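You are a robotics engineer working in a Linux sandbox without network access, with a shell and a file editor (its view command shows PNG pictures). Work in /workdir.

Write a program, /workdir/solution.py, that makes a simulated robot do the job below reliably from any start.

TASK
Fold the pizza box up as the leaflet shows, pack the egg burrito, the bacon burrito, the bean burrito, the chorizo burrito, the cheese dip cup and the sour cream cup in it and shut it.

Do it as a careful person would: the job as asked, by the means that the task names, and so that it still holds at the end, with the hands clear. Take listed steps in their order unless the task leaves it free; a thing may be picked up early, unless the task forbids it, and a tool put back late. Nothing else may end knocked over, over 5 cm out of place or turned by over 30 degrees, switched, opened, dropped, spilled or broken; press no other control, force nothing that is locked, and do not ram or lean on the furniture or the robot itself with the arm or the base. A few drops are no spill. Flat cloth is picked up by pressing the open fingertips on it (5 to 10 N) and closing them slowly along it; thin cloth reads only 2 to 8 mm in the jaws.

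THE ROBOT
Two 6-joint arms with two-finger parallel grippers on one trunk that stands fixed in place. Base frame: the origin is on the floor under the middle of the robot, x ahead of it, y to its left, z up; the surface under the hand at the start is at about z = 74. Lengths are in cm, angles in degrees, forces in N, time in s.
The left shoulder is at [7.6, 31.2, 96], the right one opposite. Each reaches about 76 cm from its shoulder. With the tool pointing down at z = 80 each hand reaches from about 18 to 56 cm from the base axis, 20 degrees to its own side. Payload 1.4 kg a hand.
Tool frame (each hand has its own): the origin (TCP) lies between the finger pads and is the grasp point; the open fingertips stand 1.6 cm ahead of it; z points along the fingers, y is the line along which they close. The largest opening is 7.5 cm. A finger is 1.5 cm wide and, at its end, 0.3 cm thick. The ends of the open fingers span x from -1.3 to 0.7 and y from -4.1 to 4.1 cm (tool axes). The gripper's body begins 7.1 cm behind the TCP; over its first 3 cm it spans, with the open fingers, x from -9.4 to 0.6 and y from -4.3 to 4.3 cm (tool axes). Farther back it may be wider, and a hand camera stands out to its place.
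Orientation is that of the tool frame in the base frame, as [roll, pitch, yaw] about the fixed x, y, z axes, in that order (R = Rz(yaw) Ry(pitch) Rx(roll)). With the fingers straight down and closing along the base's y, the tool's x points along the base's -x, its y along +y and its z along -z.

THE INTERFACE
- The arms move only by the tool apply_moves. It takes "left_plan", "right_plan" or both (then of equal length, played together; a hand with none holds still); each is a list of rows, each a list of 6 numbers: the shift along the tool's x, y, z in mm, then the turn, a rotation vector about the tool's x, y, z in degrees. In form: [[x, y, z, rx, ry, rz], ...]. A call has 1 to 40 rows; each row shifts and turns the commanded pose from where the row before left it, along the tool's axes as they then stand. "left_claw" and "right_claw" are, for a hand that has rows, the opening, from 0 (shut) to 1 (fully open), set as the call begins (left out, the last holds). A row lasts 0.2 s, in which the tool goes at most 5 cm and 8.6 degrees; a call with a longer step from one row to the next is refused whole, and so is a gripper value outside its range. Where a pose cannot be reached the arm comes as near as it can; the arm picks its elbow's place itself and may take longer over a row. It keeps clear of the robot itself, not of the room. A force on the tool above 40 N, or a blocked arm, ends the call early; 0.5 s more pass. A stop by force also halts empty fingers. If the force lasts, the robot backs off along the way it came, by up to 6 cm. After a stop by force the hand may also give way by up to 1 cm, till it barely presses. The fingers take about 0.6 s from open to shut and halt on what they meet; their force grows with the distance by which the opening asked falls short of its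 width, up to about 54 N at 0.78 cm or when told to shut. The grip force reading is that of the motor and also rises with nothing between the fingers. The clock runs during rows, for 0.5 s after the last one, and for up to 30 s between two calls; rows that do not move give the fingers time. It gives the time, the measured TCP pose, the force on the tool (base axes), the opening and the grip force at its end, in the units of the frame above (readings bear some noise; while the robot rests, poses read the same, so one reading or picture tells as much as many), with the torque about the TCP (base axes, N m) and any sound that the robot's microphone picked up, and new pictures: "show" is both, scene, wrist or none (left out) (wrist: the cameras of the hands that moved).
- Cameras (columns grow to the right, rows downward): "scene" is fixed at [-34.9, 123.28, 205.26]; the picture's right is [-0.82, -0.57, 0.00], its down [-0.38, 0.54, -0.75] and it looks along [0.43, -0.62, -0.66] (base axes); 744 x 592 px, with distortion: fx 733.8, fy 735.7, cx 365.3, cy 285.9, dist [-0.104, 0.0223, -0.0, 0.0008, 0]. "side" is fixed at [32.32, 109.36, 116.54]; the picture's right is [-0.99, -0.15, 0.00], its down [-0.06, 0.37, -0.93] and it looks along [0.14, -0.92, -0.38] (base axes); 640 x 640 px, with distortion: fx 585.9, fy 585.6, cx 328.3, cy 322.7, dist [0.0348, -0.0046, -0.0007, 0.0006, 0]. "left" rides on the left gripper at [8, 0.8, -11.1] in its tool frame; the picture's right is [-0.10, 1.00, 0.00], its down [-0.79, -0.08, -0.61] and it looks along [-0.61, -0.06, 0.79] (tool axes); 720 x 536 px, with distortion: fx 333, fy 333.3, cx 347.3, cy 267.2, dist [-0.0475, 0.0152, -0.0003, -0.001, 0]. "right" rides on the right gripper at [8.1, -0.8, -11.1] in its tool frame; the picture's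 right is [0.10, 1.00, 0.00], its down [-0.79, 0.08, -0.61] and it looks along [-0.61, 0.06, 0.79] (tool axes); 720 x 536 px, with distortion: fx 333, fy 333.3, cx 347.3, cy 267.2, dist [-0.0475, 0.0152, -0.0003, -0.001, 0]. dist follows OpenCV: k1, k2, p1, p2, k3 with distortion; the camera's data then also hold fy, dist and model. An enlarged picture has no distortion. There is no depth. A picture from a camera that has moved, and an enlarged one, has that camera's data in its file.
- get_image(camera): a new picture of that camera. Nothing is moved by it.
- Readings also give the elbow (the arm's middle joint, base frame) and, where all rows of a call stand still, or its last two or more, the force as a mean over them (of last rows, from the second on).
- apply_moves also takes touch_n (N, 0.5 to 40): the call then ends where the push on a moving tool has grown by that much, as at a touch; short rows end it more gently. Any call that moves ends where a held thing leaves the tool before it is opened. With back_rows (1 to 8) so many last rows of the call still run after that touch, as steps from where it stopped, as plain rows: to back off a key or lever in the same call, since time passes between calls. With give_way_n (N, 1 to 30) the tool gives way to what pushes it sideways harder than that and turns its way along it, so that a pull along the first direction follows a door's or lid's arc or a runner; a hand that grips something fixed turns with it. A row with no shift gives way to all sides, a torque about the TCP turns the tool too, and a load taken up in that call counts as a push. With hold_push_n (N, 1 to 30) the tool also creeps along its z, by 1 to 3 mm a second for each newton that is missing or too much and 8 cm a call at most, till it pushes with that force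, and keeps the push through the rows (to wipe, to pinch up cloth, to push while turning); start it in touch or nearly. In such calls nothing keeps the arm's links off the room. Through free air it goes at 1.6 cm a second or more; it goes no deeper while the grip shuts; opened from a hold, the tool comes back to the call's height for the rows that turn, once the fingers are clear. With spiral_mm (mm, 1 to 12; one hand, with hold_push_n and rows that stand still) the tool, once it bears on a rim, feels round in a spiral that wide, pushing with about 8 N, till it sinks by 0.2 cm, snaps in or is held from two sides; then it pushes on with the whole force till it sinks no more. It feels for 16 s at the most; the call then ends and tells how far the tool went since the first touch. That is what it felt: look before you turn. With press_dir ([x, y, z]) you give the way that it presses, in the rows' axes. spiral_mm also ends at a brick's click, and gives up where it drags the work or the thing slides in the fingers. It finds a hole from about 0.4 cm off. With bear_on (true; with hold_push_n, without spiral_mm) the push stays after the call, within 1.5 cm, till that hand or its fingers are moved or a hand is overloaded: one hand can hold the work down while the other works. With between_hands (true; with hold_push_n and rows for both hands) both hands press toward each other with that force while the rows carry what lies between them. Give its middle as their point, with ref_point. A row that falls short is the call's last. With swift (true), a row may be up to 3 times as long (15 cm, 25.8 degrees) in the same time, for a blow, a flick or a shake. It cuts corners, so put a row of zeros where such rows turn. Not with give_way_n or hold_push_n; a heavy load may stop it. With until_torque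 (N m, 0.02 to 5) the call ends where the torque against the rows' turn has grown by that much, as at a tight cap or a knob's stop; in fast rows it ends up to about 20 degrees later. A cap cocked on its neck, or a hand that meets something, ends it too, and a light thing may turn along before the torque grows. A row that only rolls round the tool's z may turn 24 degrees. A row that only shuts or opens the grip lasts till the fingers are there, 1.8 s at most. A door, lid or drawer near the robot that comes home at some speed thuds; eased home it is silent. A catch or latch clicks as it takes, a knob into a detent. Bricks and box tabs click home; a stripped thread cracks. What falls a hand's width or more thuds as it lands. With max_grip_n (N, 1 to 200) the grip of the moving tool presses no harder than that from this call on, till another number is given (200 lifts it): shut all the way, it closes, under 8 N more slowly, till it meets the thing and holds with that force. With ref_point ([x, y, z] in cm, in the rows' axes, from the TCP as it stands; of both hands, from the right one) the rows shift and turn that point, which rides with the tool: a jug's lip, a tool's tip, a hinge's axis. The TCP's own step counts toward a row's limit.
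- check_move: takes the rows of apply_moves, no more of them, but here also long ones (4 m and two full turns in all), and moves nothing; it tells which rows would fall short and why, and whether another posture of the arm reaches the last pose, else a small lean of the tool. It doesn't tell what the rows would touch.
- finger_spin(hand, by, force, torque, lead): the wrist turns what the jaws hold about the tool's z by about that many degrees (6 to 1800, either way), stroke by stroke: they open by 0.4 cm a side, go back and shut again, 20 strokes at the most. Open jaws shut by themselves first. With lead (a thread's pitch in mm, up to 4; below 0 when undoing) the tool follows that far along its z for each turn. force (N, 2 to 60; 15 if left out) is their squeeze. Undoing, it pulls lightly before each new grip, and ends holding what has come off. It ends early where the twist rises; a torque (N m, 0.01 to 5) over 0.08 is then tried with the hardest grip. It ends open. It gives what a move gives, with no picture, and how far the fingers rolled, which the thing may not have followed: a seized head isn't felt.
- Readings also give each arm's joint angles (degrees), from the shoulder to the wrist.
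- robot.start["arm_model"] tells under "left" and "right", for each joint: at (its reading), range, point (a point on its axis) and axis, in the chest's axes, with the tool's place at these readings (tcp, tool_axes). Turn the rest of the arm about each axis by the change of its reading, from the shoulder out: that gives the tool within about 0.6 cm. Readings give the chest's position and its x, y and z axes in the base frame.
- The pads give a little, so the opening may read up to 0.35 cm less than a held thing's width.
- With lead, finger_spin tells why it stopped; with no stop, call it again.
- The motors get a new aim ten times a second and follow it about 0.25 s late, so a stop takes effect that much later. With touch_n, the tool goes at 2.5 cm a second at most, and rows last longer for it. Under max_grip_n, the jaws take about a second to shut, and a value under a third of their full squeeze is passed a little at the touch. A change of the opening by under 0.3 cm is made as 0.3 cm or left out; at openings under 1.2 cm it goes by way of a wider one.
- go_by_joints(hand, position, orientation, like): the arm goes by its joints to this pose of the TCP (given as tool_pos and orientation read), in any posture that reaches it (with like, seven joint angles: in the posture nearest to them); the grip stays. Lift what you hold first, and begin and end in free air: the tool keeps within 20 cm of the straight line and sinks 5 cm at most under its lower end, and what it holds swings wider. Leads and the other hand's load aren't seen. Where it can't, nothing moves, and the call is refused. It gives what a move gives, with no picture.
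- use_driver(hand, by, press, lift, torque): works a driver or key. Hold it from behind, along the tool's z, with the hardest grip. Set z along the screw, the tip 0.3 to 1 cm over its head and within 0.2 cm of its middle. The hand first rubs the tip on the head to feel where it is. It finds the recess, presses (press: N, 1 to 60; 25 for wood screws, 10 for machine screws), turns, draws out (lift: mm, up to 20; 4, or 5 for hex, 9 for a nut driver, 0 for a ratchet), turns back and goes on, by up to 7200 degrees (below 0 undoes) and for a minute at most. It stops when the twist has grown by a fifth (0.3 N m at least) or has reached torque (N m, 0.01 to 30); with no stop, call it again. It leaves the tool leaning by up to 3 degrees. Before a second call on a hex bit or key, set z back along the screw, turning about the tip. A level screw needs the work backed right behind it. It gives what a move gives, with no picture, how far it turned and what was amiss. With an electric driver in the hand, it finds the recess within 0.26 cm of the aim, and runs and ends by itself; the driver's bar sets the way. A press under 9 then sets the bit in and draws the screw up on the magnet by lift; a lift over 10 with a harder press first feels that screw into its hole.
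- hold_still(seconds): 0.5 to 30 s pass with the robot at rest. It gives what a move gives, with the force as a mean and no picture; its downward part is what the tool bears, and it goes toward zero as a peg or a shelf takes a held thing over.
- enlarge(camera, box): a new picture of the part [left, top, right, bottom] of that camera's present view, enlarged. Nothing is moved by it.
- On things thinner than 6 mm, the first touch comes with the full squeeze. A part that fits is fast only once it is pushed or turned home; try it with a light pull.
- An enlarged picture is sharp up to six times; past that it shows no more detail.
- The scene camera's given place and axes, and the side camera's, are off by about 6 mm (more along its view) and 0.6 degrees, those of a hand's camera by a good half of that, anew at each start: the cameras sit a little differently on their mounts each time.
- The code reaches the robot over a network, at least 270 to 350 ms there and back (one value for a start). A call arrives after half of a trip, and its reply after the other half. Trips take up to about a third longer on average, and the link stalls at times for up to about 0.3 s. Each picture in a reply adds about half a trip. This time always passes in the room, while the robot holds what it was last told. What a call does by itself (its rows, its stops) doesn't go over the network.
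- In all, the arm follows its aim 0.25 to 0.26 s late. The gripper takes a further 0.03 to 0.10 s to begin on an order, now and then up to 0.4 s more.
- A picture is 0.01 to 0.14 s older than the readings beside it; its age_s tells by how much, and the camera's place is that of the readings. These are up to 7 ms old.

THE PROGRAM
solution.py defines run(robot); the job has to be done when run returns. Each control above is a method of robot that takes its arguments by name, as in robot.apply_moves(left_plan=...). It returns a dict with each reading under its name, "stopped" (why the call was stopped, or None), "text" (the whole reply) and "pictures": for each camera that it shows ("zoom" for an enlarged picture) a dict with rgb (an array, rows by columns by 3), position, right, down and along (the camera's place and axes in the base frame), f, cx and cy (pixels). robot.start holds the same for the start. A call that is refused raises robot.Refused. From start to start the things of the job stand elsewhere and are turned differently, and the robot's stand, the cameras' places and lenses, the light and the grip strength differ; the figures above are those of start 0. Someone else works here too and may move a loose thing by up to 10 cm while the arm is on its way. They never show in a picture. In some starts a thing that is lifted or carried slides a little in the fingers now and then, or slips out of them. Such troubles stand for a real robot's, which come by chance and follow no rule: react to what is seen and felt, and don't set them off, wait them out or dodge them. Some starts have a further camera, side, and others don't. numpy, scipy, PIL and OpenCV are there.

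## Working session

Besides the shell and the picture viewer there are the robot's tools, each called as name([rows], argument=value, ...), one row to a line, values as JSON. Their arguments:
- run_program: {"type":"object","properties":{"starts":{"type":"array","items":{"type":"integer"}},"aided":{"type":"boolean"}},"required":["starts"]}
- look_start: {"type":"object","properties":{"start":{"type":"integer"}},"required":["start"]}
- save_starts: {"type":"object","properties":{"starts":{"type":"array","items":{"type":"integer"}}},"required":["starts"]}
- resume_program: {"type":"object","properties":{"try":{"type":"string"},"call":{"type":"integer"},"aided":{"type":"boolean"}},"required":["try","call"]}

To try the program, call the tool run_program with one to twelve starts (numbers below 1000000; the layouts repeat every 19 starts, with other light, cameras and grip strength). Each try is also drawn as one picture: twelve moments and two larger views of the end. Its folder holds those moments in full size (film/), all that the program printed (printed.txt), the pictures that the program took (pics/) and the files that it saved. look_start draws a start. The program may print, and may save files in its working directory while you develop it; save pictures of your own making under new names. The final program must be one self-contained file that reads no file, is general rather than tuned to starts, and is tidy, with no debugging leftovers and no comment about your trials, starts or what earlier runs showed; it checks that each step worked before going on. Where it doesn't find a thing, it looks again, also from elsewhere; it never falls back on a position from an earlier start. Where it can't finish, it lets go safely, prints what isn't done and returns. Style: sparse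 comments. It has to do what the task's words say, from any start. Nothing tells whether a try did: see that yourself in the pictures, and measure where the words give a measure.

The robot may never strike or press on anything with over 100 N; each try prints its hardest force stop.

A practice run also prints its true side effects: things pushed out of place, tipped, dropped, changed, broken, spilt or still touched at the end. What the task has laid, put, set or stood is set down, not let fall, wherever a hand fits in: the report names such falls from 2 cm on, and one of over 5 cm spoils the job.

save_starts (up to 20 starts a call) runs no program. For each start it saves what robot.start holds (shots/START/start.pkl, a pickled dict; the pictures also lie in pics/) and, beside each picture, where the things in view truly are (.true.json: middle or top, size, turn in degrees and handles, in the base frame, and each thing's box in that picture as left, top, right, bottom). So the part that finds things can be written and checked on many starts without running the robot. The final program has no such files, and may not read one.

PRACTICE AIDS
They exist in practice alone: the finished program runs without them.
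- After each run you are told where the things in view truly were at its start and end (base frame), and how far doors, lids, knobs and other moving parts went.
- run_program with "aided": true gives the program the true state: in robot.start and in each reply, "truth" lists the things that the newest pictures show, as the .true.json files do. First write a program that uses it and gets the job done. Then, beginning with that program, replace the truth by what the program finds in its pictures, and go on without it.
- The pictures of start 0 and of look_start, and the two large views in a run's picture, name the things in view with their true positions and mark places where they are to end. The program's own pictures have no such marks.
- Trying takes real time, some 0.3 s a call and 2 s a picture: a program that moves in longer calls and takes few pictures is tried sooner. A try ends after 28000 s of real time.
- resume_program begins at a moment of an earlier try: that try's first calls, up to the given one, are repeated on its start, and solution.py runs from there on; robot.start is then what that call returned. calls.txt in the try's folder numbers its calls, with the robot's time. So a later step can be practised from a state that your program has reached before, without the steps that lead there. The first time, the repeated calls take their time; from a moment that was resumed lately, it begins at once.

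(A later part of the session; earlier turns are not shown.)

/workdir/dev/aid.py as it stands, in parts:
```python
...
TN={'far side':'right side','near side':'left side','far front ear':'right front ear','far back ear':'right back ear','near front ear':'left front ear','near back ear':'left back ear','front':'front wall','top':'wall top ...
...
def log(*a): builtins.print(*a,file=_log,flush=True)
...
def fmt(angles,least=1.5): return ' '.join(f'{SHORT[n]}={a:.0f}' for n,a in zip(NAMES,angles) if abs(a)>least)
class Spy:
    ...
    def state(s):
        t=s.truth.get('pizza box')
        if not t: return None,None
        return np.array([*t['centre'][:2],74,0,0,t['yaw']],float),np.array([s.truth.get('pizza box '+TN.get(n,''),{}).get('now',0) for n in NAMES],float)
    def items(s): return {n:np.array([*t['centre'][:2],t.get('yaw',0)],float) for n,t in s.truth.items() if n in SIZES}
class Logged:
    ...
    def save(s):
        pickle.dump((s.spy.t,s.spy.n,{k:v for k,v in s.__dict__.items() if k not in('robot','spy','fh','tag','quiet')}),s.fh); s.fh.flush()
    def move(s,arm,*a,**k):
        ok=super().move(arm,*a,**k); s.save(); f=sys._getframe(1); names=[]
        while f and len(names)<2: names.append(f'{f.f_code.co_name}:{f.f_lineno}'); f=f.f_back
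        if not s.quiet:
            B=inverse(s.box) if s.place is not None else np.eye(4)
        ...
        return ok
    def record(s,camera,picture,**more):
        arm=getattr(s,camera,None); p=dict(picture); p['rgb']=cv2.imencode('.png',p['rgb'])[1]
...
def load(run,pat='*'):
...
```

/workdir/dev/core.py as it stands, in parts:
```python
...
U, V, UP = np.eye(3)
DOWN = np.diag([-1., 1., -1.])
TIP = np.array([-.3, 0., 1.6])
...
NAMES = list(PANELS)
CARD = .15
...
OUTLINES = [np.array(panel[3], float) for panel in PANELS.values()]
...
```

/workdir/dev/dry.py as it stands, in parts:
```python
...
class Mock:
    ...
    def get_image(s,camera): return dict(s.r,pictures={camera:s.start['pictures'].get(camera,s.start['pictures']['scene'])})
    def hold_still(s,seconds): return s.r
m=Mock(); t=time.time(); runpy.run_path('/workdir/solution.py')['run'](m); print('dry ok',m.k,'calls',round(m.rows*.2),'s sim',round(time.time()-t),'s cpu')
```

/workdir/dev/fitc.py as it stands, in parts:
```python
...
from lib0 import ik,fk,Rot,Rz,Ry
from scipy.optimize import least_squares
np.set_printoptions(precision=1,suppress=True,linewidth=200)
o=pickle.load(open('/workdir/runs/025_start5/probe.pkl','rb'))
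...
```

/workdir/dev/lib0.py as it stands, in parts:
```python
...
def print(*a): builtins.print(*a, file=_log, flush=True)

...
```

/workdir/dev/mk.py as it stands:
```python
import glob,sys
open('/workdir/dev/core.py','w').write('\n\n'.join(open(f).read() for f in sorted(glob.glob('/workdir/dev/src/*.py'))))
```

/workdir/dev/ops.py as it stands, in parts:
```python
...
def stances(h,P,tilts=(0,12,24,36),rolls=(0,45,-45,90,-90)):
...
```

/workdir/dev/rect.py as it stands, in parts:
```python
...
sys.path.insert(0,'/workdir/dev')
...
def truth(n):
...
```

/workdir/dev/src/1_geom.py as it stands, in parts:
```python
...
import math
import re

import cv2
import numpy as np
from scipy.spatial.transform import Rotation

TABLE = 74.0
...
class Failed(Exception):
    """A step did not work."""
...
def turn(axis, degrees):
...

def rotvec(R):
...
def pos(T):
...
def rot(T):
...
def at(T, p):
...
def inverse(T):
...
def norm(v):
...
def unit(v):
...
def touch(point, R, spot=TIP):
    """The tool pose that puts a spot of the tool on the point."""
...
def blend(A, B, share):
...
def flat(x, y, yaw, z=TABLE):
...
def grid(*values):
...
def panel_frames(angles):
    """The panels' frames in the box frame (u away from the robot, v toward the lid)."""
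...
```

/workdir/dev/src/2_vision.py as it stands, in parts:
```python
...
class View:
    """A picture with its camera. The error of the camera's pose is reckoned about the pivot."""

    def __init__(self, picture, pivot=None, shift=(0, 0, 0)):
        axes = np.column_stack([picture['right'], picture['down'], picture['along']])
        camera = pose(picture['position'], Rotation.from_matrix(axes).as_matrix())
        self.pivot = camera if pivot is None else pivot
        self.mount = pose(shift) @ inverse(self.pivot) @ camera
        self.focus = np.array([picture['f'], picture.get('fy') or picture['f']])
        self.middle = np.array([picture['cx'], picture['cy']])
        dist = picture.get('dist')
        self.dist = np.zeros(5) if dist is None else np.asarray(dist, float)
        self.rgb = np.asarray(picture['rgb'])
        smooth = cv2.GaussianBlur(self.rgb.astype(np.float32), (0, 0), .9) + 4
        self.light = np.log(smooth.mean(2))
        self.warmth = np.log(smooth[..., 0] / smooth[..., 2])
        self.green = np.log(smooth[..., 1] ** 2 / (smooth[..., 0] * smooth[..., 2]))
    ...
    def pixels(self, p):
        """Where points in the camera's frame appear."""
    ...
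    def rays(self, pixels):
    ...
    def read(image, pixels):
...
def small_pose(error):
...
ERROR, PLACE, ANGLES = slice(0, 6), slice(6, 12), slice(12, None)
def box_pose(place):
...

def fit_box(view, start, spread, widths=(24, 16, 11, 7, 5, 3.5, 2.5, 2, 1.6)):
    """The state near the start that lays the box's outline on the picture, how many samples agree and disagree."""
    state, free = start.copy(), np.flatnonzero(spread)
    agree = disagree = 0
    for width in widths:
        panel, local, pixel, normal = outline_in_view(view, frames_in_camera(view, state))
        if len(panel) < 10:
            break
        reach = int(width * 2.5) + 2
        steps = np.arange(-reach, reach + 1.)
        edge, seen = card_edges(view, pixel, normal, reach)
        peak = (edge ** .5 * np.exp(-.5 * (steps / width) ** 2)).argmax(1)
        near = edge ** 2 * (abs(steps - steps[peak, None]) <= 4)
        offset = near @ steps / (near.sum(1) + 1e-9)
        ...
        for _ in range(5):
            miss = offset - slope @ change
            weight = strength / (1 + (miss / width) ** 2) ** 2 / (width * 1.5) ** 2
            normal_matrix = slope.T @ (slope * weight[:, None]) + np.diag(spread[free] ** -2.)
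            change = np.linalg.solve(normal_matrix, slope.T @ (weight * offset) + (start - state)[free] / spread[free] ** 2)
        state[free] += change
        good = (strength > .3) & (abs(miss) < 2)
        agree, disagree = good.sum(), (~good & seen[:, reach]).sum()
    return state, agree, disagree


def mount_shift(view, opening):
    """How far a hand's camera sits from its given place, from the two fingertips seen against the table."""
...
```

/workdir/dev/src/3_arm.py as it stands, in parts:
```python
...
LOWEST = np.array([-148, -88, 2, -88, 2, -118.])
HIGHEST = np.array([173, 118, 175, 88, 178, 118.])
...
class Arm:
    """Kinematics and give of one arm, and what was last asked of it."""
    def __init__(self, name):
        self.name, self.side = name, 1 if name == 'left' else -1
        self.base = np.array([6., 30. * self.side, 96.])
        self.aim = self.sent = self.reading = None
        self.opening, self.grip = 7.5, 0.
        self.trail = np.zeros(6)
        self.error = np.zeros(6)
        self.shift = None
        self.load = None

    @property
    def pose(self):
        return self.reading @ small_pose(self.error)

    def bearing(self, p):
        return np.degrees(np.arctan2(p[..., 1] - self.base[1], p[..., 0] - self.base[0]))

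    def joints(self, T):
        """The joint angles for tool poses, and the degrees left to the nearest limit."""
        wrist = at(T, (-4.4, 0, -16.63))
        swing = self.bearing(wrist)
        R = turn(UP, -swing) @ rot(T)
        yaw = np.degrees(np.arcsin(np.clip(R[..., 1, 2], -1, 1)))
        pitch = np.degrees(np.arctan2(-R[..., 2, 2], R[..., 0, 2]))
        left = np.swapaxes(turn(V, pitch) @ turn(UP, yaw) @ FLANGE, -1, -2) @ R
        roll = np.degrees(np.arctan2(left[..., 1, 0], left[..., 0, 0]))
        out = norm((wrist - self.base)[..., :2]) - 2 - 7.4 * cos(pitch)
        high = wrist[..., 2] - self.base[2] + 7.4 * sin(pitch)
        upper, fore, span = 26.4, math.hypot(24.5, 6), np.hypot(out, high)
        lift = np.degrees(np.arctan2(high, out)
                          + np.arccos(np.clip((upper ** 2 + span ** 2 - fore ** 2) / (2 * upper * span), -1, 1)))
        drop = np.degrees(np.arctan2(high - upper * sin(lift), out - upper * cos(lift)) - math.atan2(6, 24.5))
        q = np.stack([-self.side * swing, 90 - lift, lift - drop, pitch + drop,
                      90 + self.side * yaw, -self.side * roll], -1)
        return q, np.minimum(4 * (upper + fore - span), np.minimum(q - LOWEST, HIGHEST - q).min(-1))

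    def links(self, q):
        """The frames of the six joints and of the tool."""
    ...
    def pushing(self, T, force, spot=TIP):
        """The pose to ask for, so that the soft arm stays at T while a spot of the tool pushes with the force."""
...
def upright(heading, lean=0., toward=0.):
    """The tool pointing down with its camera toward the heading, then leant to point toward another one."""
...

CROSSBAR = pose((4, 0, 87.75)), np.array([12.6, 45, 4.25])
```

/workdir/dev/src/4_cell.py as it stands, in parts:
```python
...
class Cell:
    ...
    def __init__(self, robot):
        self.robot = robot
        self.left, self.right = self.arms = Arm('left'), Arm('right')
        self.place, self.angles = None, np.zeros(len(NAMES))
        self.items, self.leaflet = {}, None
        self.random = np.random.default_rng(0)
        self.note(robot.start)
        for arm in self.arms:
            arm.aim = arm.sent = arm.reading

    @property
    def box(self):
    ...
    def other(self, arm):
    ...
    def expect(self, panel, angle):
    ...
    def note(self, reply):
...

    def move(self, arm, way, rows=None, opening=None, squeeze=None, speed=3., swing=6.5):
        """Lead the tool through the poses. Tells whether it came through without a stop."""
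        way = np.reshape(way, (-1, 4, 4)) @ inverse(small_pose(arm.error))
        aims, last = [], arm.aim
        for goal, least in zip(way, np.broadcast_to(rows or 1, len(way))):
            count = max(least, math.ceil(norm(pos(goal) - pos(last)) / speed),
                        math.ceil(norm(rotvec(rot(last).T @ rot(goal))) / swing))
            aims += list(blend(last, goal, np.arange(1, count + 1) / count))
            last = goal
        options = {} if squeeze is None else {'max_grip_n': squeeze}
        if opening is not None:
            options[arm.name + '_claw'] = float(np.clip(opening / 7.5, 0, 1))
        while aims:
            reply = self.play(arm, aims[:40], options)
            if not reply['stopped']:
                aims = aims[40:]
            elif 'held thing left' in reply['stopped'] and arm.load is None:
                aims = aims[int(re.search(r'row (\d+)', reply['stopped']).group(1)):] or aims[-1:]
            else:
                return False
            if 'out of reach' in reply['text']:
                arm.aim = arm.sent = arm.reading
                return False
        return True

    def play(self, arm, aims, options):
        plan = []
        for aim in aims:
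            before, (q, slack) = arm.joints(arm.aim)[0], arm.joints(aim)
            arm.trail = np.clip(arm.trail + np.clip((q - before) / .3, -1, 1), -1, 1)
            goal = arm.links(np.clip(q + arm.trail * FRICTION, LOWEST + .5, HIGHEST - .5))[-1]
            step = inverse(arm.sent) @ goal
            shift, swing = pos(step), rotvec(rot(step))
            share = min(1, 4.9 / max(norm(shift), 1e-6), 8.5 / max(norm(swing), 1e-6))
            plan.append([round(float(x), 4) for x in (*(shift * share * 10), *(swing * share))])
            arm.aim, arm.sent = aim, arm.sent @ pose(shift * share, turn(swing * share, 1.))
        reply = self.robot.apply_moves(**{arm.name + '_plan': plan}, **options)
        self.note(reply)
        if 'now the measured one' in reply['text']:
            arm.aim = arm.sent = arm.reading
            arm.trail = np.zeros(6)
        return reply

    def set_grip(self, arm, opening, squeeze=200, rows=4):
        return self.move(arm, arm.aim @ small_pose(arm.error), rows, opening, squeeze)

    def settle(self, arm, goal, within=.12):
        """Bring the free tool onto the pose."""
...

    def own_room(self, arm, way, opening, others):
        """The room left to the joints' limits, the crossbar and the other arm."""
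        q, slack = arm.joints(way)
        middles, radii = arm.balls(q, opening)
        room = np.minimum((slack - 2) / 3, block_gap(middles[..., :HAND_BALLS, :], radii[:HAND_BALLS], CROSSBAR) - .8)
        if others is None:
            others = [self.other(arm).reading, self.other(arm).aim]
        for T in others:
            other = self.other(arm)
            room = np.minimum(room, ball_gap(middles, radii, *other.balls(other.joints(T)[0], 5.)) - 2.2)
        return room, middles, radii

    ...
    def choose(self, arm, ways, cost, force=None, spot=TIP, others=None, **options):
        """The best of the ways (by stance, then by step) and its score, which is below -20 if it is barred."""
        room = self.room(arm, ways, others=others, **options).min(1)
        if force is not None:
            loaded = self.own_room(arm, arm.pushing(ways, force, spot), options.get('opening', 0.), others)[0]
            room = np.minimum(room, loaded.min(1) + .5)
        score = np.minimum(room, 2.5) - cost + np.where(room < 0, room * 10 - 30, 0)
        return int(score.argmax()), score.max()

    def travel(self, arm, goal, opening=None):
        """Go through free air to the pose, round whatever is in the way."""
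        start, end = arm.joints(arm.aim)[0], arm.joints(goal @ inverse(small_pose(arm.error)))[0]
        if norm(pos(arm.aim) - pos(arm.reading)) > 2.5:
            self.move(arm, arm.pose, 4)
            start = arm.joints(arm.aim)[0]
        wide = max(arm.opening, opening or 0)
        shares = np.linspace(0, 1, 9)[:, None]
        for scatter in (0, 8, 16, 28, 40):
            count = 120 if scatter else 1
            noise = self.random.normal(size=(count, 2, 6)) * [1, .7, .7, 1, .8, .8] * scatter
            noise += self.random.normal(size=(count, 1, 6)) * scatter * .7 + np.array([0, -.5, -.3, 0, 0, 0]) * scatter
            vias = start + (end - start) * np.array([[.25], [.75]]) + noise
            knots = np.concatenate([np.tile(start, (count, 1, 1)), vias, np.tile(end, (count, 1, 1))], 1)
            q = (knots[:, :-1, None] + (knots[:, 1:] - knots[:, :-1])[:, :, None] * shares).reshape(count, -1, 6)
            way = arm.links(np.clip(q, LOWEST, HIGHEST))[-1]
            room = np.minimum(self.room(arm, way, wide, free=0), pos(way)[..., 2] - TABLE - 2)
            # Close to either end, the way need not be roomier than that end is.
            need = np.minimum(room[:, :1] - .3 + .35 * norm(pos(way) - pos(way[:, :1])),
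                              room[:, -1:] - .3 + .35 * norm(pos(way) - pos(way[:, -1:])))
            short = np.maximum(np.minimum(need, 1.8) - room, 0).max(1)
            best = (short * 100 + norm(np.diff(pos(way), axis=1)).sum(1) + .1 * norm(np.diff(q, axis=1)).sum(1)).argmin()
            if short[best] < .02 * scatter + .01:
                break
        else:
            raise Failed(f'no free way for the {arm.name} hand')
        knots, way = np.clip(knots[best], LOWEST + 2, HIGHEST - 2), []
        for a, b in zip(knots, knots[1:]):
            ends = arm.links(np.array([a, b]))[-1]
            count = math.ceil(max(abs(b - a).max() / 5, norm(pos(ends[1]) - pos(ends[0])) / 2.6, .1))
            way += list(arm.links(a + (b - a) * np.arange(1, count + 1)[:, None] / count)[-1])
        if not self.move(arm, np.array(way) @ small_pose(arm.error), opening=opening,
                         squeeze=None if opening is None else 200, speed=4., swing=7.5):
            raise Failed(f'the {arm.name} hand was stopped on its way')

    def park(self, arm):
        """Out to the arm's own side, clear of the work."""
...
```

View /tmp/a.png

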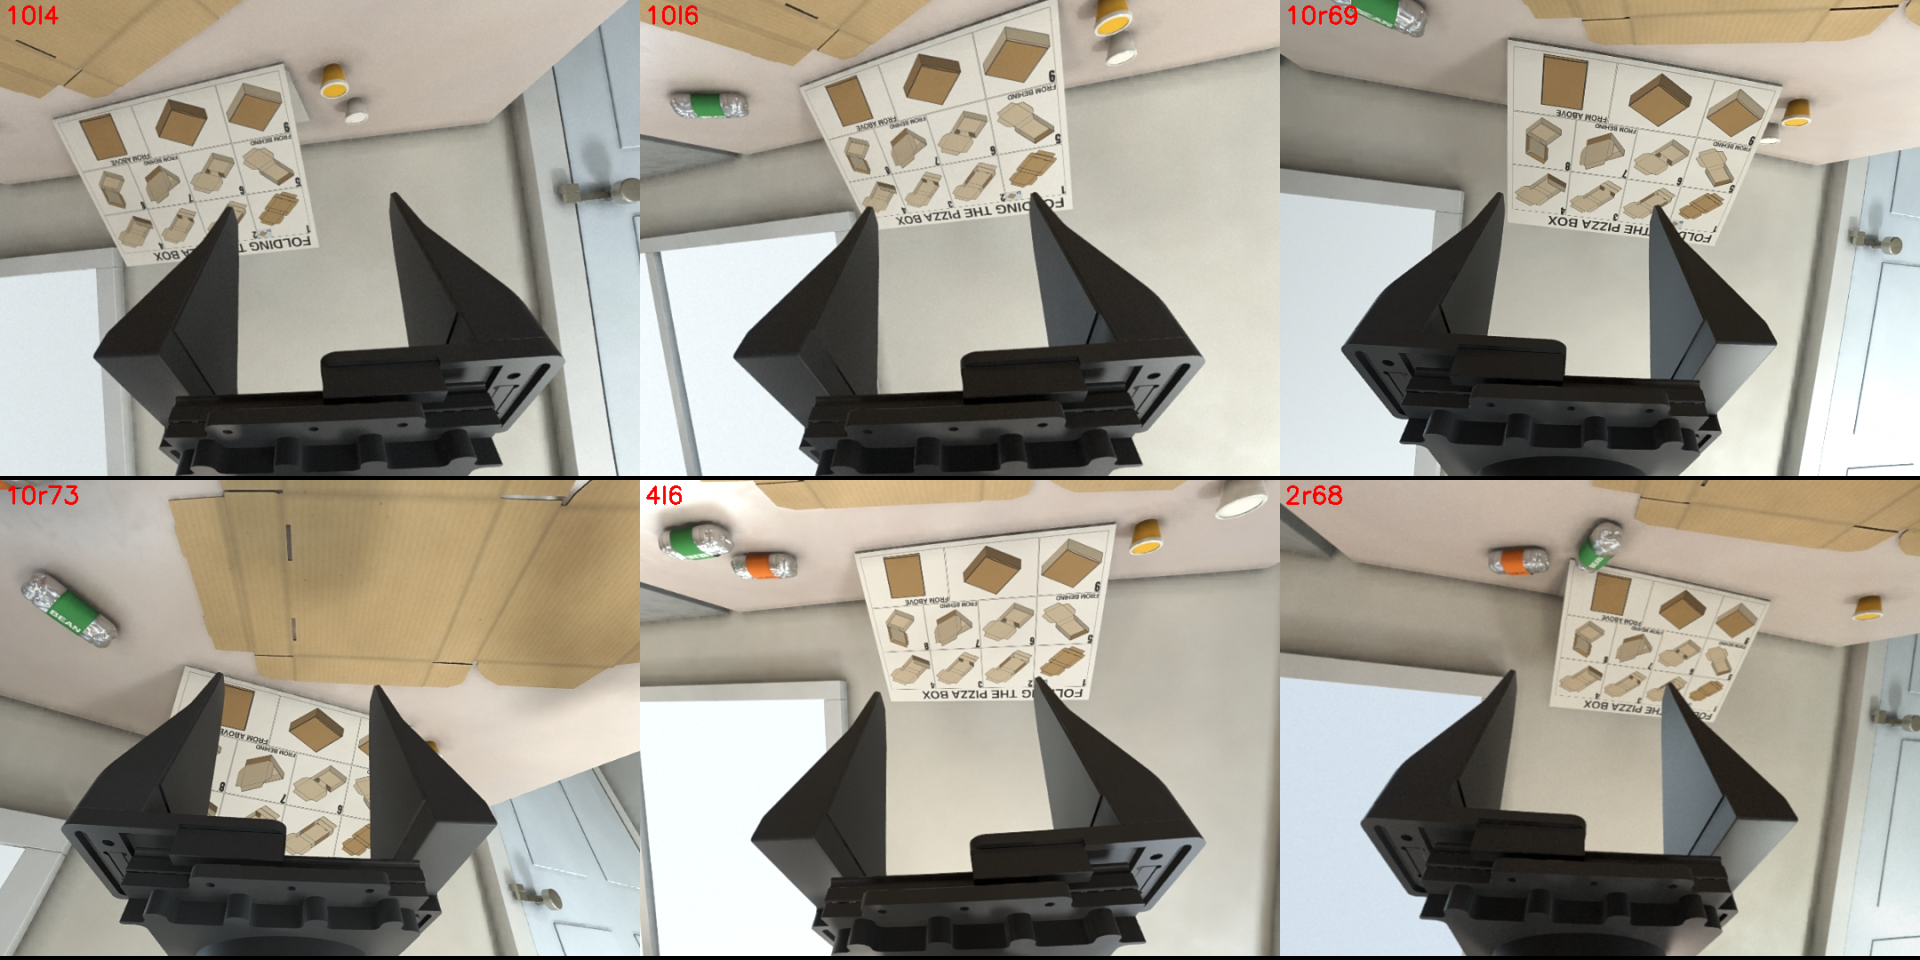

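```bash
cd /workdir/dev; python3 - <<'EOF'
s=open('src/3_arm.py').read()
s=s.replace("""        self.aim = self.sent = self.reading = None
        self.opening, self.grip = 7.5, 0.
        self.trail = np.zeros(6)
        self.error = np.zeros(6)
        self.shift = None
        self.load = None

    @property
    def pose(self):
        return self.reading @ small_pose(self.error)
""","""        self.aim = self.sent = self.reading = None
        self.opening, self.grip, self.twist = 7.5, 0., np.zeros(3)
        self.trail = np.zeros(6)
        self.offsets = np.zeros(6)  # true joint angles less their readings
        self.bias = np.zeros(3)  # what the last picture showed of the error that is left
        self.shift = np.zeros(3)  # the camera's place less its given place
        self.load = None

    @property
    def pose(self):
        return pose(self.bias) @ self.true(self.reading)

    @property
    def goal(self):
        return pose(self.bias) @ self.true(self.aim)

    def true(self, reading, offsets=None):
        return self.links(self.joints(reading)[0] + (self.offsets if offsets is None else offsets))[-1]

    def as_read(self, T):
        return self.links(self.joints(pose(-self.bias) @ T)[0] - self.offsets)[-1]
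""")
s=s.replace("""        return q, np.minimum(4 * (upper + fore - span), np.minimum(q - LOWEST, HIGHEST - q).min(-1))""","""        read = q - self.offsets
        return q, np.minimum(4 * (upper + fore - span) - 4, np.minimum(read - LOWEST, HIGHEST - read).min(-1))""")
open('src/3_arm.py','w').write(s)
s=open('src/4_cell.py').read()
s=s.replace("way = np.reshape(way, (-1, 4, 4)) @ inverse(small_pose(arm.error))","way = arm.as_read(np.reshape(way, (-1, 4, 4)))")
s=s.replace("before, (q, slack) = arm.joints(arm.aim)[0], arm.joints(aim)","before, q = arm.joints(np.array([arm.aim, aim]))[0]")
s=s.replace("arm.aim @ small_pose(arm.error)","arm.goal")
s=s.replace("others = [self.other(arm).reading, self.other(arm).aim]","others = [self.other(arm).pose, self.other(arm).goal]")
s=s.replace("""        start, end = arm.joints(arm.aim)[0], arm.joints(goal @ inverse(small_pose(arm.error)))[0]
        if norm(pos(arm.aim) - pos(arm.reading)) > 2.5:
            self.move(arm, arm.pose, 4)
            start = arm.joints(arm.aim)[0]
""","""        if norm(pos(arm.aim) - pos(arm.reading)) > 2.5:
            self.move(arm, arm.pose, 4)
        start, end = arm.joints(np.array([arm.goal, goal]))[0]
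""")
s=s.replace("np.array(way) @ small_pose(arm.error), opening","way, opening")
s=s.replace("np.clip(q, LOWEST, HIGHEST)","np.clip(q, LOWEST + arm.offsets, HIGHEST + arm.offsets)").replace("np.clip(knots[best], LOWEST + 2, HIGHEST - 2)","np.clip(knots[best], LOWEST + arm.offsets + 1, HIGHEST + arm.offsets - 1)")
open('src/4_cell.py','w').write(s)
s=open('src/2_vision.py').read()
s=s.replace('''    """A picture with its camera. The error of the camera's pose is reckoned about the pivot."""

    def __init__(self, picture, pivot=None, shift=(0, 0, 0)):
        axes = np.column_stack([picture['right'], picture['down'], picture['along']])
        camera = pose(picture['position'], Rotation.from_matrix(axes).as_matrix())
        self.pivot = camera if pivot is None else pivot
        self.mount = pose(shift) @ inverse(self.pivot) @ camera
''','''    """A picture with its camera, whose pose errs about a pivot: the tool, or else the camera itself."""

    def __init__(self, picture, arm=None):
        axes = np.column_stack([picture['right'], picture['down'], picture['along']])
        self.pivot, self.mount = pose(picture['position'], Rotation.from_matrix(axes).as_matrix()), np.eye(4)
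        if arm:
            self.reading = arm.reading
            self.pivot, self.mount = arm.true(arm.reading), pose(arm.shift) @ inverse(arm.reading) @ self.pivot
''')
s=s.replace("""    state, free = start.copy(), np.flatnonzero(spread)
    agree = disagree = 0
""","""    state, free = start.copy(), np.flatnonzero(spread)
    agree = disagree = 0
    normal_matrix = np.diag(spread[free] ** -2.)
""").replace("""    return state, agree, disagree
""","""    doubt = np.zeros((len(state), len(state)))
    doubt[np.ix_(free, free)] = np.linalg.inv(normal_matrix)
    return Fit(state, doubt, agree, disagree)
""").replace('''    """The state near the start that lays the box's outline on the picture, how many samples agree and disagree."""''','''    """The state near the start that lays the box's outline on the picture."""''').replace("def fit_box(","Fit = namedtuple('Fit', 'state doubt agree disagree')\n\n\ndef fit_box(")
open('src/2_vision.py','w').write(s)
s=open('src/1_geom.py').read()
s=s.replace("import re\n","import re\nfrom collections import namedtuple\n").replace("from scipy.spatial","from scipy.optimize import least_squares\nfrom scipy.spatial")
open('src/1_geom.py','w').write(s)
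EOF
cat >> src/3_arm.py <<'EOF'


def calibrate(arms, sightings, place):
    """Set the joints' offsets from pictures of the box: (arm, view, fit). Gives the box's place."""
    slop = np.diag(np.square([.4, .4, .4, .2, .2, .2]))
    weights = [np.linalg.cholesky(np.linalg.inv(fit.doubt[ERROR, ERROR] + slop)).T for _, _, fit in sightings]

    def misses(x):
        parts = [x[:12] / np.tile([1.5, 2.5, 2.5, 4, 3, 3], 2), (x[12:] - place[[0, 1, 5]]) / 4]
        for (arm, view, fit), weight in zip(sightings, weights):
            tool = arm.true(view.reading, x[:12].reshape(2, 6)[arms.index(arm)])
            error = inverse(view.pivot) @ box_pose(fit.state[PLACE]) @ inverse(flat(*x[12:])) @ tool
            parts.append(weight @ (np.concatenate([rotvec(rot(error)), pos(error)]) - fit.state[ERROR]))
        return np.concatenate(parts)

    x = least_squares(misses, np.concatenate([np.zeros(12), place[[0, 1, 5]]]), loss='soft_l1', max_nfev=15).x
    for arm, offsets in zip(arms, x[:12].reshape(2, 6)):
        arm.offsets = offsets
    return np.array([x[12], x[13], TABLE, 0, 0, x[14]])
EOF
python3 mk.py; cat >> viz.py <<'EOF'
def view_of(d,arms):
    a=arms.get(d['camera'])
    if a: a.reading=d['reading']
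    return View(d['picture'],a)
def calib(D,n=99,noise=(1.5,-1,2)):
    arms={h:Arm(h) for h in('left','right')}; S=[]; pl=D[0]['truth'][0]+[noise[0],noise[1],0,0,0,noise[2]]
    for h,a in arms.items():
        Dh=[d for d in D if d['camera']==h]
        sh=[mount_shift(view_of(d,arms),d['opening']) for d in Dh[:n+4]]; a.shift=np.median([x for x in sh if x is not None],0); k=0
        for d in Dh:
            v=view_of(d,arms); x=np.zeros(27); x[PLACE]=pl; sp=np.zeros(27); sp[:6]=[3,3,3,1.5,1.5,1]
            f=fit_box(v,x,sp,(40,28,20,14,10,7,5,3.5,2.5,2,1.6))
            if f.agree>100 and f.disagree<.25*f.agree and k<n: S.append((a,v,f)); k+=1
    return arms,calibrate(list(arms.values()),S,pl)
EOF
cat > /tmp/w/t8.py <<'EOF'
import sys,time; sys.path.insert(0,'/workdir/dev')
from viz import *
from aid import load
np.set_printoptions(precision=2)
for st in (2,4,10):
    D=list(load(f'060_start{st}'))
    for n in (4,7,99):
        t=time.time(); arms,pl=calib(D,n); print(st,n,(pl-D[0]['truth'][0])[[0,1,5]],[a.offsets for a in arms.values()],round(time.time()-t,1))
V_={d['n']:view_of(d,arms) for d in D if d['n'] in(4,6,69)}
C={'br':{6:(181,99),69:(256,45),4:(60,132)},'bl':{69:(564,96),4:(318,70)},'tl':{6:(486,235),69:(490,277),4:(358,278)},'tr':{6:(270,259),69:(256,250),4:(142,300)}}
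P={}
for k,c in C.items():
    A=0;b=0
    for n,px in c.items():
        cam=V_[n].camera(); r=unit(rot(cam)@V_[n].rays(np.array(px,float))); M=np.eye(3)-np.outer(r,r); A=A+M; b=b+M@pos(cam)
    P[k]=np.linalg.solve(A,b); print(k,P[k])
w=(P['bl']-P['br']+P['tl']-P['tr'])/2; h=(P['tl']-P['bl']+P['tr']-P['br'])/2; print(norm(w),norm(h),np.degrees(np.arcsin(h[2]/norm(h))),np.degrees(np.arctan2(w[1],w[0]))-90)
O=(P['bl']+P['br'])/2; s=16; A,Hh=np.meshgrid(np.arange(20,-20,-1/s),np.arange(34,-2,-1/s)); Q=O+A[...,None]*unit(w)+Hh[...,None]*unit(h)
cv2.imwrite('/tmp/a.png',np.hstack([v.read(v.rgb,v.pixels(at(inverse(v.camera()),Q)))[...,::-1] for v in (V_[6],V_[69])]))
EOF
python3 /tmp/w/t8.py
```

```text
2 4 [ 1.22 -1.01 -0.92] [array([ 1.78, -0.32, -0.28, -3.6 ,  2.33, -0.48]), array([-1.43,  0.25, -0.59,  0.92,  2.04,  0.53])] 6.1
2 7 [ 1.04 -1.03 -1.02] [array([ 2.15, -0.33, -0.31, -3.45,  2.56, -0.18]), array([-1.04, -0.11, -0.17,  0.76,  2.33,  0.84])] 6.4
2 99 [ 0.91 -0.99 -1.19] [array([ 2.22, -0.51, -0.03, -3.48,  2.4 , -0.26]), array([-0.99,  0.02, -0.13,  0.76,  2.43,  1.05])] 7.9
4 4 [ 0.92 -1.33 -1.93] [array([ 1.03, -0.71,  0.45, -3.67, -0.86,  2.48]), array([-2.21,  0.46, -0.74,  2.25,  1.29, -0.  ])] 6.2
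4 7 [ 0.71 -1.42 -1.97] [array([ 1.37, -0.31, -0.08, -3.09, -0.33,  2.86]), array([-2.32,  0.26, -0.4 ,  2.22,  1.55, -0.1 ])] 6.5
4 99 [ 0.46 -1.41 -2.06] [array([ 1.71, -0.59,  0.24, -3.19, -0.3 ,  3.17]), array([-2.06, -0.08,  0.46,  1.93,  1.9 ,  0.2 ])] 8.7
10 4 [ 0.7  -0.61 -0.32] [array([ 1.36,  0.33, -0.16, -3.02,  0.79, -1.55]), array([-0.47, -0.09,  0.27,  0.29,  2.37,  0.4 ])] 6.2
10 7 [ 0.72 -0.75 -0.82] [array([ 1.4 , -0.01, -0.3 , -2.63,  0.65, -1.97]), array([-0.64,  0.12,  0.19,  0.48,  2.89,  0.66])] 6.3
10 99 [ 0.62 -0.91 -1.27] [array([ 1.67,  0.26, -0.82, -2.37,  0.69, -1.95]), array([-0.81,  0.23,  0.04,  0.8 ,  3.04,  0.97])] 8.1
br [ 63.95 -22.44  74.18]
bl [59.97 19.82 74.07]
tl [ 74.53  21.28 100.71]
tr [ 80.22 -20.88 100.92]
42.49013165599066 30.85926560769431 59.871388229857025 6.5343684542364855
```

View /tmp/a.png

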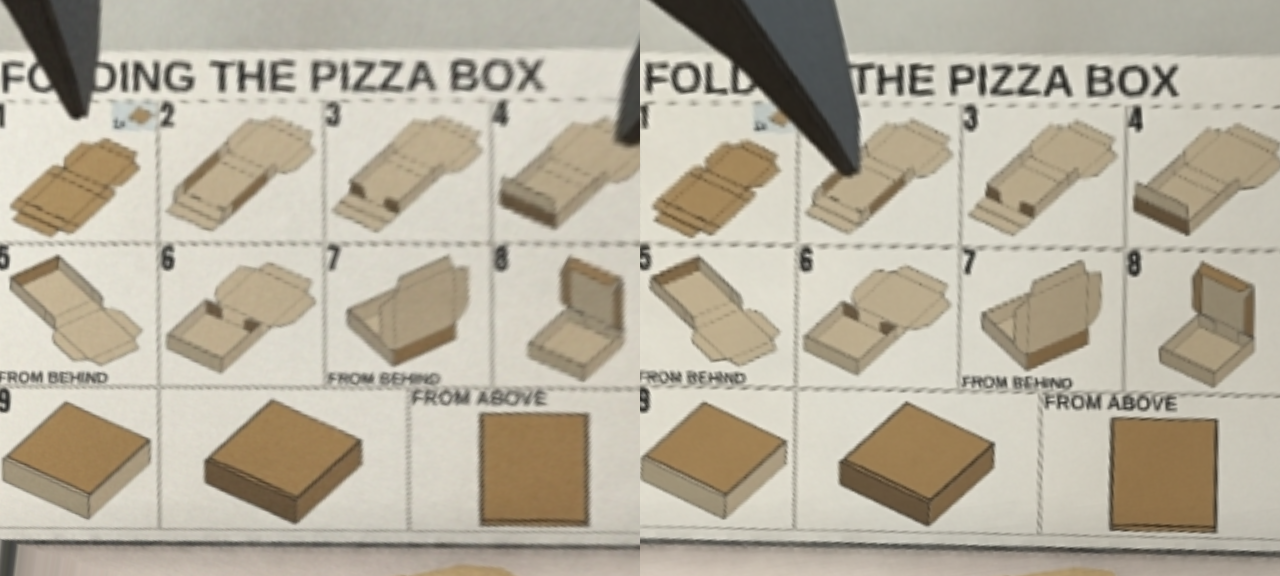

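```bash
cd /workdir/dev; python3 - <<'EOF'
s=open('src/3_arm.py').read()
s=s.replace("np.tile([1.5, 2.5, 2.5, 4, 3, 3], 2)","np.tile([.6, 2.5, 2.5, 4, 3, 3], 2)")
s=s.replace("""CROSSBAR =""","""def stances(leans=(0, 12, 24, 36), step=30):
    heading, lean, toward = grid(range(0, 360, step), leans, range(0, 360, 30))
    keep = (lean > 0) | (toward == 0)
    return upright(heading[keep], lean[keep], toward[keep]), lean[keep]


CROSSBAR =""")
open('src/3_arm.py','w').write(s)
s=open('src/4_cell.py').read()
s=s.replace("""        for arm in self.arms:
            arm.aim = arm.sent = arm.reading

""","""        for arm in self.arms:
            self.take_over(arm)

""")
s=s.replace("""    def move(self""","""    def take_over(self, arm):
        \"\"\"Make the commanded pose a known one.\"\"\"
        arm.aim = arm.sent = arm.reading
        arm.trail = np.zeros(6)
        orientation = Rotation.from_matrix(rot(arm.aim)).as_euler('xyz', degrees=True)
        try:
            self.note(self.robot.go_by_joints(hand=arm.name, position=pos(arm.aim).tolist(), orientation=orientation.tolist(),
                                              like=np.insert(arm.joints(arm.aim)[0], 2, 0).tolist()))
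        except self.robot.Refused:
            pass

    def move(self""")
s=s.replace("""                arm.aim = arm.sent = arm.reading
                return False""","""                return False""")
s=s.replace("""        return int(score.argmax()), score.max()
""","""        return int(score.argmax()), score.max()

    def pick_way(self, arm, ways, cost, force=None, **options):
        best, score = self.choose(arm, ways, cost, force, **options)
        if score < -42:
            raise Failed(f'the {arm.name} hand has no room')
        return best
""")
open('src/4_cell.py','w').write(s)
EOF
cat > src/6_fold.py <<'EOF'
# ---------------------------------------------------------------- folding

# Points along the edges of the two shut fingers.
SHUT_FINGERS = np.array([(x, side * (.3 + .3 * back), 1.6 - back) for back in np.arange(0, 6, .5)
                         for x in (.55, -1. - .25 * back - .07 * back ** 2) for side in (-1, 1)])


class Folder(Eyes):
    """The steps of the leaflet."""

    def frames_of(self, panel, angles):
        states = np.tile(self.angles, (len(angles), 1))
        states[:, NAMES.index(panel)] = angles
        return self.box @ panel_frames(states)[:, NAMES.index(panel)]

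    def against(self, panel, angles, spot, R):
        """Poses (by stance, then by angle) in which the shut fingers lie against the panel's outer face."""
        frames = self.frames_of(panel, angles)
        local = np.swapaxes(rot(frames), -1, -2) @ R[:, None]
        points = (SHUT_FINGERS - TIP) @ np.swapaxes(local, -1, -2) + [*spot, 0]
        outline = OUTLINES[NAMES.index(panel)]
        side, offset = np.roll(outline, -1, 0) - outline, points[..., None, :2] - outline
        over = (side[:, 0] * offset[..., 1] - side[:, 1] * offset[..., 0] > 0).all(-1)
        depth = np.where(over, points[..., 2], 0).max(-1) + CARD
        return frames @ touch(np.array([*spot, 0]) - UP * depth[..., None], local), frames[:, :3, 2]

    def push_to(self, arm, goal, way, newtons, most):
        """Push the tool to the goal against a load of about so many newtons, harder while it lags."""
        for _ in range(4):
            lag = (at(goal, TIP) - at(arm.pose, TIP)) @ way
            if lag < .15 or newtons >= most:
                break
            newtons = min(most, newtons + min(1.5, lag * 1.4))
            self.move(arm, arm.pushing(goal, way * newtons), 2)
        return lag

    def press(self, arm, spots, newtons, avoid):
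        """Hold the card down at one of the spots, clear of the other hand's poses."""
        R, lean = stances()
        spots = at(self.box, np.array(spots, float))
        ways = touch(spots[:, None, None] + np.outer([7, 0], UP), R[:, None]).reshape(-1, 2, 4, 4)
        way = ways[self.pick_way(arm, ways, np.tile(lean * .02, len(spots)), np.outer([0, -newtons], UP), others=avoid)]
        self.travel(arm, way[0], 0)
        self.move(arm, [pose(UP * 1.2) @ way[1], pose(UP * -.5) @ way[1], arm.pushing(way[1], -UP * newtons)], (1, 4, 5))

    def lift_off(self, arm, opening=None, height=6.):
        """Stop pushing, let go and back away upward."""
        here = arm.pose
        self.move(arm, here, 3)
        if opening is not None:
            self.set_grip(arm, opening)
        outward = turn(UP, arm.bearing(pos(here))) @ V
        lean = np.arange(0, 31, 5.)
        ways = pose(pos(here) + UP * height * np.array([[.5], [1]]), turn(-outward, np.outer(lean, [.5, 1])) @ rot(here))
        room = self.own_room(arm, ways, arm.opening, None)[0].min(1)
        self.move(arm, ways[(np.minimum(room, .5) - lean * .01).argmax()])

    def grip_wall(self, arm, spots, avoid, moves=(np.eye(4),), gap=4.):
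        """Pinch a standing wall at one of the spots (point, normal), such that the hand can follow the moves."""
        spots = np.array(spots, float)
        which, sign, lean = grid(range(len(spots)), (1, -1), range(-42, 43, 7))
        point, normal = np.swapaxes(spots[which.astype(int)], 0, 1)
        heading = np.degrees(np.arctan2(normal[:, 1], normal[:, 0])) + 90 * sign
        grips = self.box @ pose(point, turn(normal, lean) @ upright(heading))
        ways = np.array([pose(UP * 6), np.eye(4), *moves]) @ grips[:, None]
        way = ways[self.pick_way(arm, ways, abs(lean) * .02 + which * .1, -UP * 8, others=avoid, opening=gap, skip=NAMES)]
        self.travel(arm, way[0], gap)
        self.move(arm, way[1], 4)
        self.move(arm, way[1], 5, 0, 40)
        return way[1]

    def shift_tray(self, arm, spot):
        move = pose(UP * .3) @ flat(*spot) @ inverse(self.box)
        grip = self.grip_wall(arm, [((u, -10.3, 3.6), V) for u in (0, -4, 4)], None, [move])
        self.move(arm, [pose(UP * .3) @ grip, move @ grip, pose(UP * -.4) @ move @ grip], 2, speed=1.5, swing=2.5)
        self.place = np.array([*spot[:2], TABLE, 0, 0, spot[2]])
        self.lift_off(arm, 4.)

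    def ear_sweep(self, arm, ear, others=None):
        angles = np.array([-14, *np.linspace(0, 162, 10)])
        R, lean = stances((0, 8, 16, 24, 32), 15)
        facing = R[:, :, 0] @ -self.box[:3, 1]
        R, cost = R[facing > .7], (lean * .04 + 3 * (1 - facing))[facing > .7]
        height = np.sign(OUTLINES[NAMES.index(ear)][0, 0]) * 3.4
        ways, normals = self.against(ear, angles, (height, 4.), R)
        ways = np.concatenate([pose(UP * 4.5) @ ways[:, :1], ways], 1)
        forces = np.vstack([np.zeros((2, 3)), normals[1:] * np.linspace(.7, 2.2, 10)[:, None]])
        best, score = self.choose(arm, ways, cost, forces, others=others, skip=[ear])
        return score, ways[best], forces

    def back_ears(self):
        ears = ('near back ear', 'far back ear')
        plans = {arm: [self.ear_sweep(arm, ear, []) for ear in ears] for arm in self.arms}
        arm = max(self.arms, key=lambda a: min(plan[0] for plan in plans[a]))
        holder = self.other(arm)
        spots = [(u, v, .3) for u in (0, -5, 5) for v in ((24, 32) if holder is self.left else (-6,))]
        self.park(arm)
        self.press(holder, spots, 15, [T for plan in plans[arm] for T in plan[1][::3]])
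        for ear in ears:
            _, way, forces = self.ear_sweep(arm, ear)
            self.travel(arm, way[0], 0)
            self.look(arm)
            self.settle(arm, way[1])
            loaded = arm.pushing(way, forces)
            self.move(arm, loaded[2:], 2)
            self.push_to(arm, way[-1], unit(forces[-1]), norm(forces[-1]), 5)
            self.look(arm)
            self.move(arm, [*loaded[-2:6:-1], way[6]])
            self.lift_off(arm)
            self.expect(ear, 92)
            self.look(arm)
        self.lift_off(holder)

    def lid_way(self, arm, slopes, radius, others=None):
        """The way of a shut hand that pushes the lid from behind, while the lid stands at these slopes."""
        slopes = np.array(slopes, float)
        angles = np.tile(self.angles, (len(slopes), 1))
        angles[:, NAMES.index('back')] = np.minimum(slopes * .62, 90)
        angles[:, NAMES.index('lid')] = slopes - angles[:, NAMES.index('back')]
        frames = self.box @ panel_frames(angles)[:, NAMES.index('lid')]
        u, swing, roll, ahead = grid((0, -4, 4), range(-45, 46, 15), range(0, 360, 30), (35, 50, 65))
        drop = np.clip(slopes - ahead[:, None], 5, 80)
        R = rot(self.box) @ turn(UP, swing[:, None]) @ turn(U, drop - 90) @ turn(UP, roll[:, None]) @ DOWN
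        ways = touch(at(frames, np.column_stack([u, u * 0 + radius, u * 0 - .5])[:, None]), R)
        return ways, abs(swing) * .015 + abs(u) * .1 + abs(ahead - 50) * .02, frames[:, :3, 2]

    def raise_lid(self):
        arm, holder = self.left, self.right
        ways, cost, normals = self.lid_way(arm, np.linspace(30, 95, 6), 19.)
        entry = np.array([pose(self.box[:3, 1] * 11 + UP * 2), np.eye(4)]) @ ways[:, :1]
        ways = np.concatenate([entry[:, :1], ways], 1)
        way = ways[self.pick_way(arm, ways, cost, others=[], skip=('back', 'lid', 'flap', 'near wing', 'far wing'))]
        tilt = self.box @ pose((0, -10.8, 0), turn(U, 21)) @ pose((0, 10.8, 0)) @ inverse(self.box)
        self.park(arm)
        grip = self.grip_wall(holder, [((u, -10.3, 3.6), V) for u in (0, -4, 4)], list(way[::2]), [tilt])
        self.travel(arm, way[0], 0)
        self.move(holder, [blend(grip, tilt @ grip, .5), tilt @ grip], 4)
        self.look(arm)
        self.move(arm, way[1], 6)
        self.look(arm)
        self.move(holder, [blend(grip, tilt @ grip, .5), grip, holder.pushing(grip, -UP * 8)], 4)
        self.look(arm)
        self.move(arm, arm.pushing(way[2:], normals[1:]), 3)
        self.look(arm)
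        self.move(arm, way[-2::-1], 2)
        self.expect('back', 26)
        self.expect('lid', 12)
        self.lift_off(holder, 4.)
        self.look(holder)
EOF
cat > src/5_eyes.py <<'EOF'
class Eyes(Cell):
    pass
EOF
python3 mk.py; cat >> aid.py <<'EOF'
CAL={10:dict(left=([.96,-1.88,2.63,-3.64,.51,-1.37],(-.4,-.2,.5)),right=([.57,.61,-.55,1.06,3.03,1.09],(-.1,.5,-.1)))}
class Aided(Logged):
    def setup(s,start=None):
        if start in CAL:
            for a in s.arms: a.offsets,a.shift=map(np.array,CAL[start][a.name])
        s.dry=hasattr(s.spy.r,'dry'); s.items=s.spy.items()
        if s.place is None: s.place,s.angles=s.spy.state()
    def look(s,arm,*a,**k):
        c=getattr(arm,'name',arm); p=s.robot.get_image(camera=c)['pictures'][c]
        if s.dry: return
        s.record(c,p,place=s.place.copy(),angles=s.angles.copy(),offsets=getattr(arm,'offsets',None)); pl,an=s.spy.state(); t=s.spy.truth['pizza box']
        if t['tilt']<2: s.place=pl
        for i,n in enumerate(NAMES):
            if 'pizza box '+TN.get(n,'') in s.spy.fresh: s.angles[i]=an[i]
        log(f'#{s.spy.n} LOOK',c[0],fmt(s.angles),t['centre'],t['yaw'],t['tilt']); s.save()
    def choose(s,arm,ways,*a,**k):
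        b,sc=super().choose(arm,ways,*a,**k); f=sys._getframe(1)
        if f.f_code.co_name=='pick_way': f=f.f_back
        R=rot(ways[b,min(1,ways.shape[1]-1)]); log(f'   choose {f.f_code.co_name} {arm.name[0]} {sc:.1f} z={np.round(R[:,2],2).tolist()} x={np.round(R[:,0],2).tolist()}'); return b,sc
EOF
python3 - <<'EOF'
s=open('/workdir/dev/dry.py').read()
s=s.replace("    def hold_still","    def go_by_joints(s,**k): return s.r\n    def hold_still")
open('/workdir/dev/dry.py','w').write(s)
EOF
cat > /workdir/solution.py <<'EOF'
import sys; sys.path.insert(0,'/workdir/dev')
from aid import *
class J(Aided,Folder): pass
def run(robot):
    s=J(robot); s.setup(10); s.look('scene')
    s.leaflet=(flat(61.2,-0.7,7)@pose(R=turn(V,-60))@pose((15.5,0,0)),np.array([15.5,21.3,.3]))
    for n,a in (('far side',90),('near side',90),('far front ear',90),('near front ear',90),('front',90),('top',90),('inner',90)): s.expect(n,a)
    s.park(s.left)
    s.shift_tray(s.right,(39,-6,-3)); s.look(s.right)
    s.back_ears()
    s.raise_lid(); s.look('scene')
EOF
cd /workdir; python3 dev/dry.py 10 36.2 -2 16; grep -v '^#' /tmp/dry/log.txt
```

```text
dry ok 44 calls 102 s sim 2 s cpu
   choose park l 2.5 z=[0.0, 0.0, -1.0] x=[-0.78, -0.62, 0.0]
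   choose grip_wall r 2.5 z=[0.0, 0.0, -1.0] x=[-0.96, -0.28, 0.0]
   choose ear_sweep l 1.9 z=[-0.12, 0.07, -0.99] x=[-0.5, -0.87, -0.0]
   choose ear_sweep l 2.1 z=[0.12, -0.07, -0.99] x=[-0.26, -0.96, 0.04]
   choose ear_sweep r 2.5 z=[-0.0, -0.0, -1.0] x=[-0.0, -1.0, -0.0]
   choose ear_sweep r 1.1 z=[0.46, 0.26, -0.85] x=[0.07, -0.96, -0.26]
   choose park l 2.5 z=[0.0, 0.0, -1.0] x=[-0.78, -0.62, 0.0]
   choose press r 1.6 z=[0.0, 0.41, -0.91] x=[-0.87, 0.46, 0.2]
   choose ear_sweep l 1.9 z=[-0.12, 0.07, -0.99] x=[-0.5, -0.87, -0.0]
   choose ear_sweep l 2.1 z=[0.12, -0.07, -0.99] x=[-0.26, -0.96, 0.04]
   choose raise_lid l -0.2 z=[0.67, -0.74, -0.09] x=[-0.06, 0.06, -1.0]
   choose park l 2.5 z=[0.0, 0.0, -1.0] x=[-0.78, -0.62, 0.0]
   choose grip_wall r 2.5 z=[0.0, 0.0, -1.0] x=[-1.0, 0.05, 0.0]
```

```bash
cd /workdir/dev; python3 - <<'EOF'
s=open('src/6_fold.py').read()
s=s.replace("""        u, swing, roll, ahead = grid((0, -4, 4), range(-45, 46, 15), range(0, 360, 30), (35, 50, 65))
        drop = np.clip(slopes - ahead[:, None], 5, 80)
""","""        u, swing, roll, least = grid((0, -4, 4), range(-45, 46, 15), range(0, 360, 15), (25, 35, 45))
        drop = np.clip(slopes - 80, least[:, None], 80)
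""").replace("abs(ahead - 50) * .02","least * .02 + 2 * abs(R[:, 0, 2, 0])")
s=s.replace("self.lid_way(arm, np.linspace(30, 95, 6), 19.)","self.lid_way(arm, np.linspace(12, 95, 7), 22.5)").replace("pose(self.box[:3, 1] * 11 + UP * 2)","pose(self.box[:3, 1] * 7 + UP * 1)").replace("turn(U, 21)","turn(U, 15)")
open('src/6_fold.py','w').write(s)
EOF
python3 mk.py; cd /workdir; python3 dev/dry.py 10 36.2 -2 16; grep -v '^#' /tmp/dry/log.txt | tail -3
```

```text
dry ok 44 calls 103 s sim 3 s cpu
   choose raise_lid l 1.6 z=[0.41, -0.81, -0.42] x=[-0.89, -0.45, 0.0]
   choose park l 2.5 z=[0.0, 0.0, -1.0] x=[-0.78, -0.62, 0.0]
   choose grip_wall r 2.5 z=[0.0, 0.0, -1.0] x=[-1.0, 0.05, 0.0]
```

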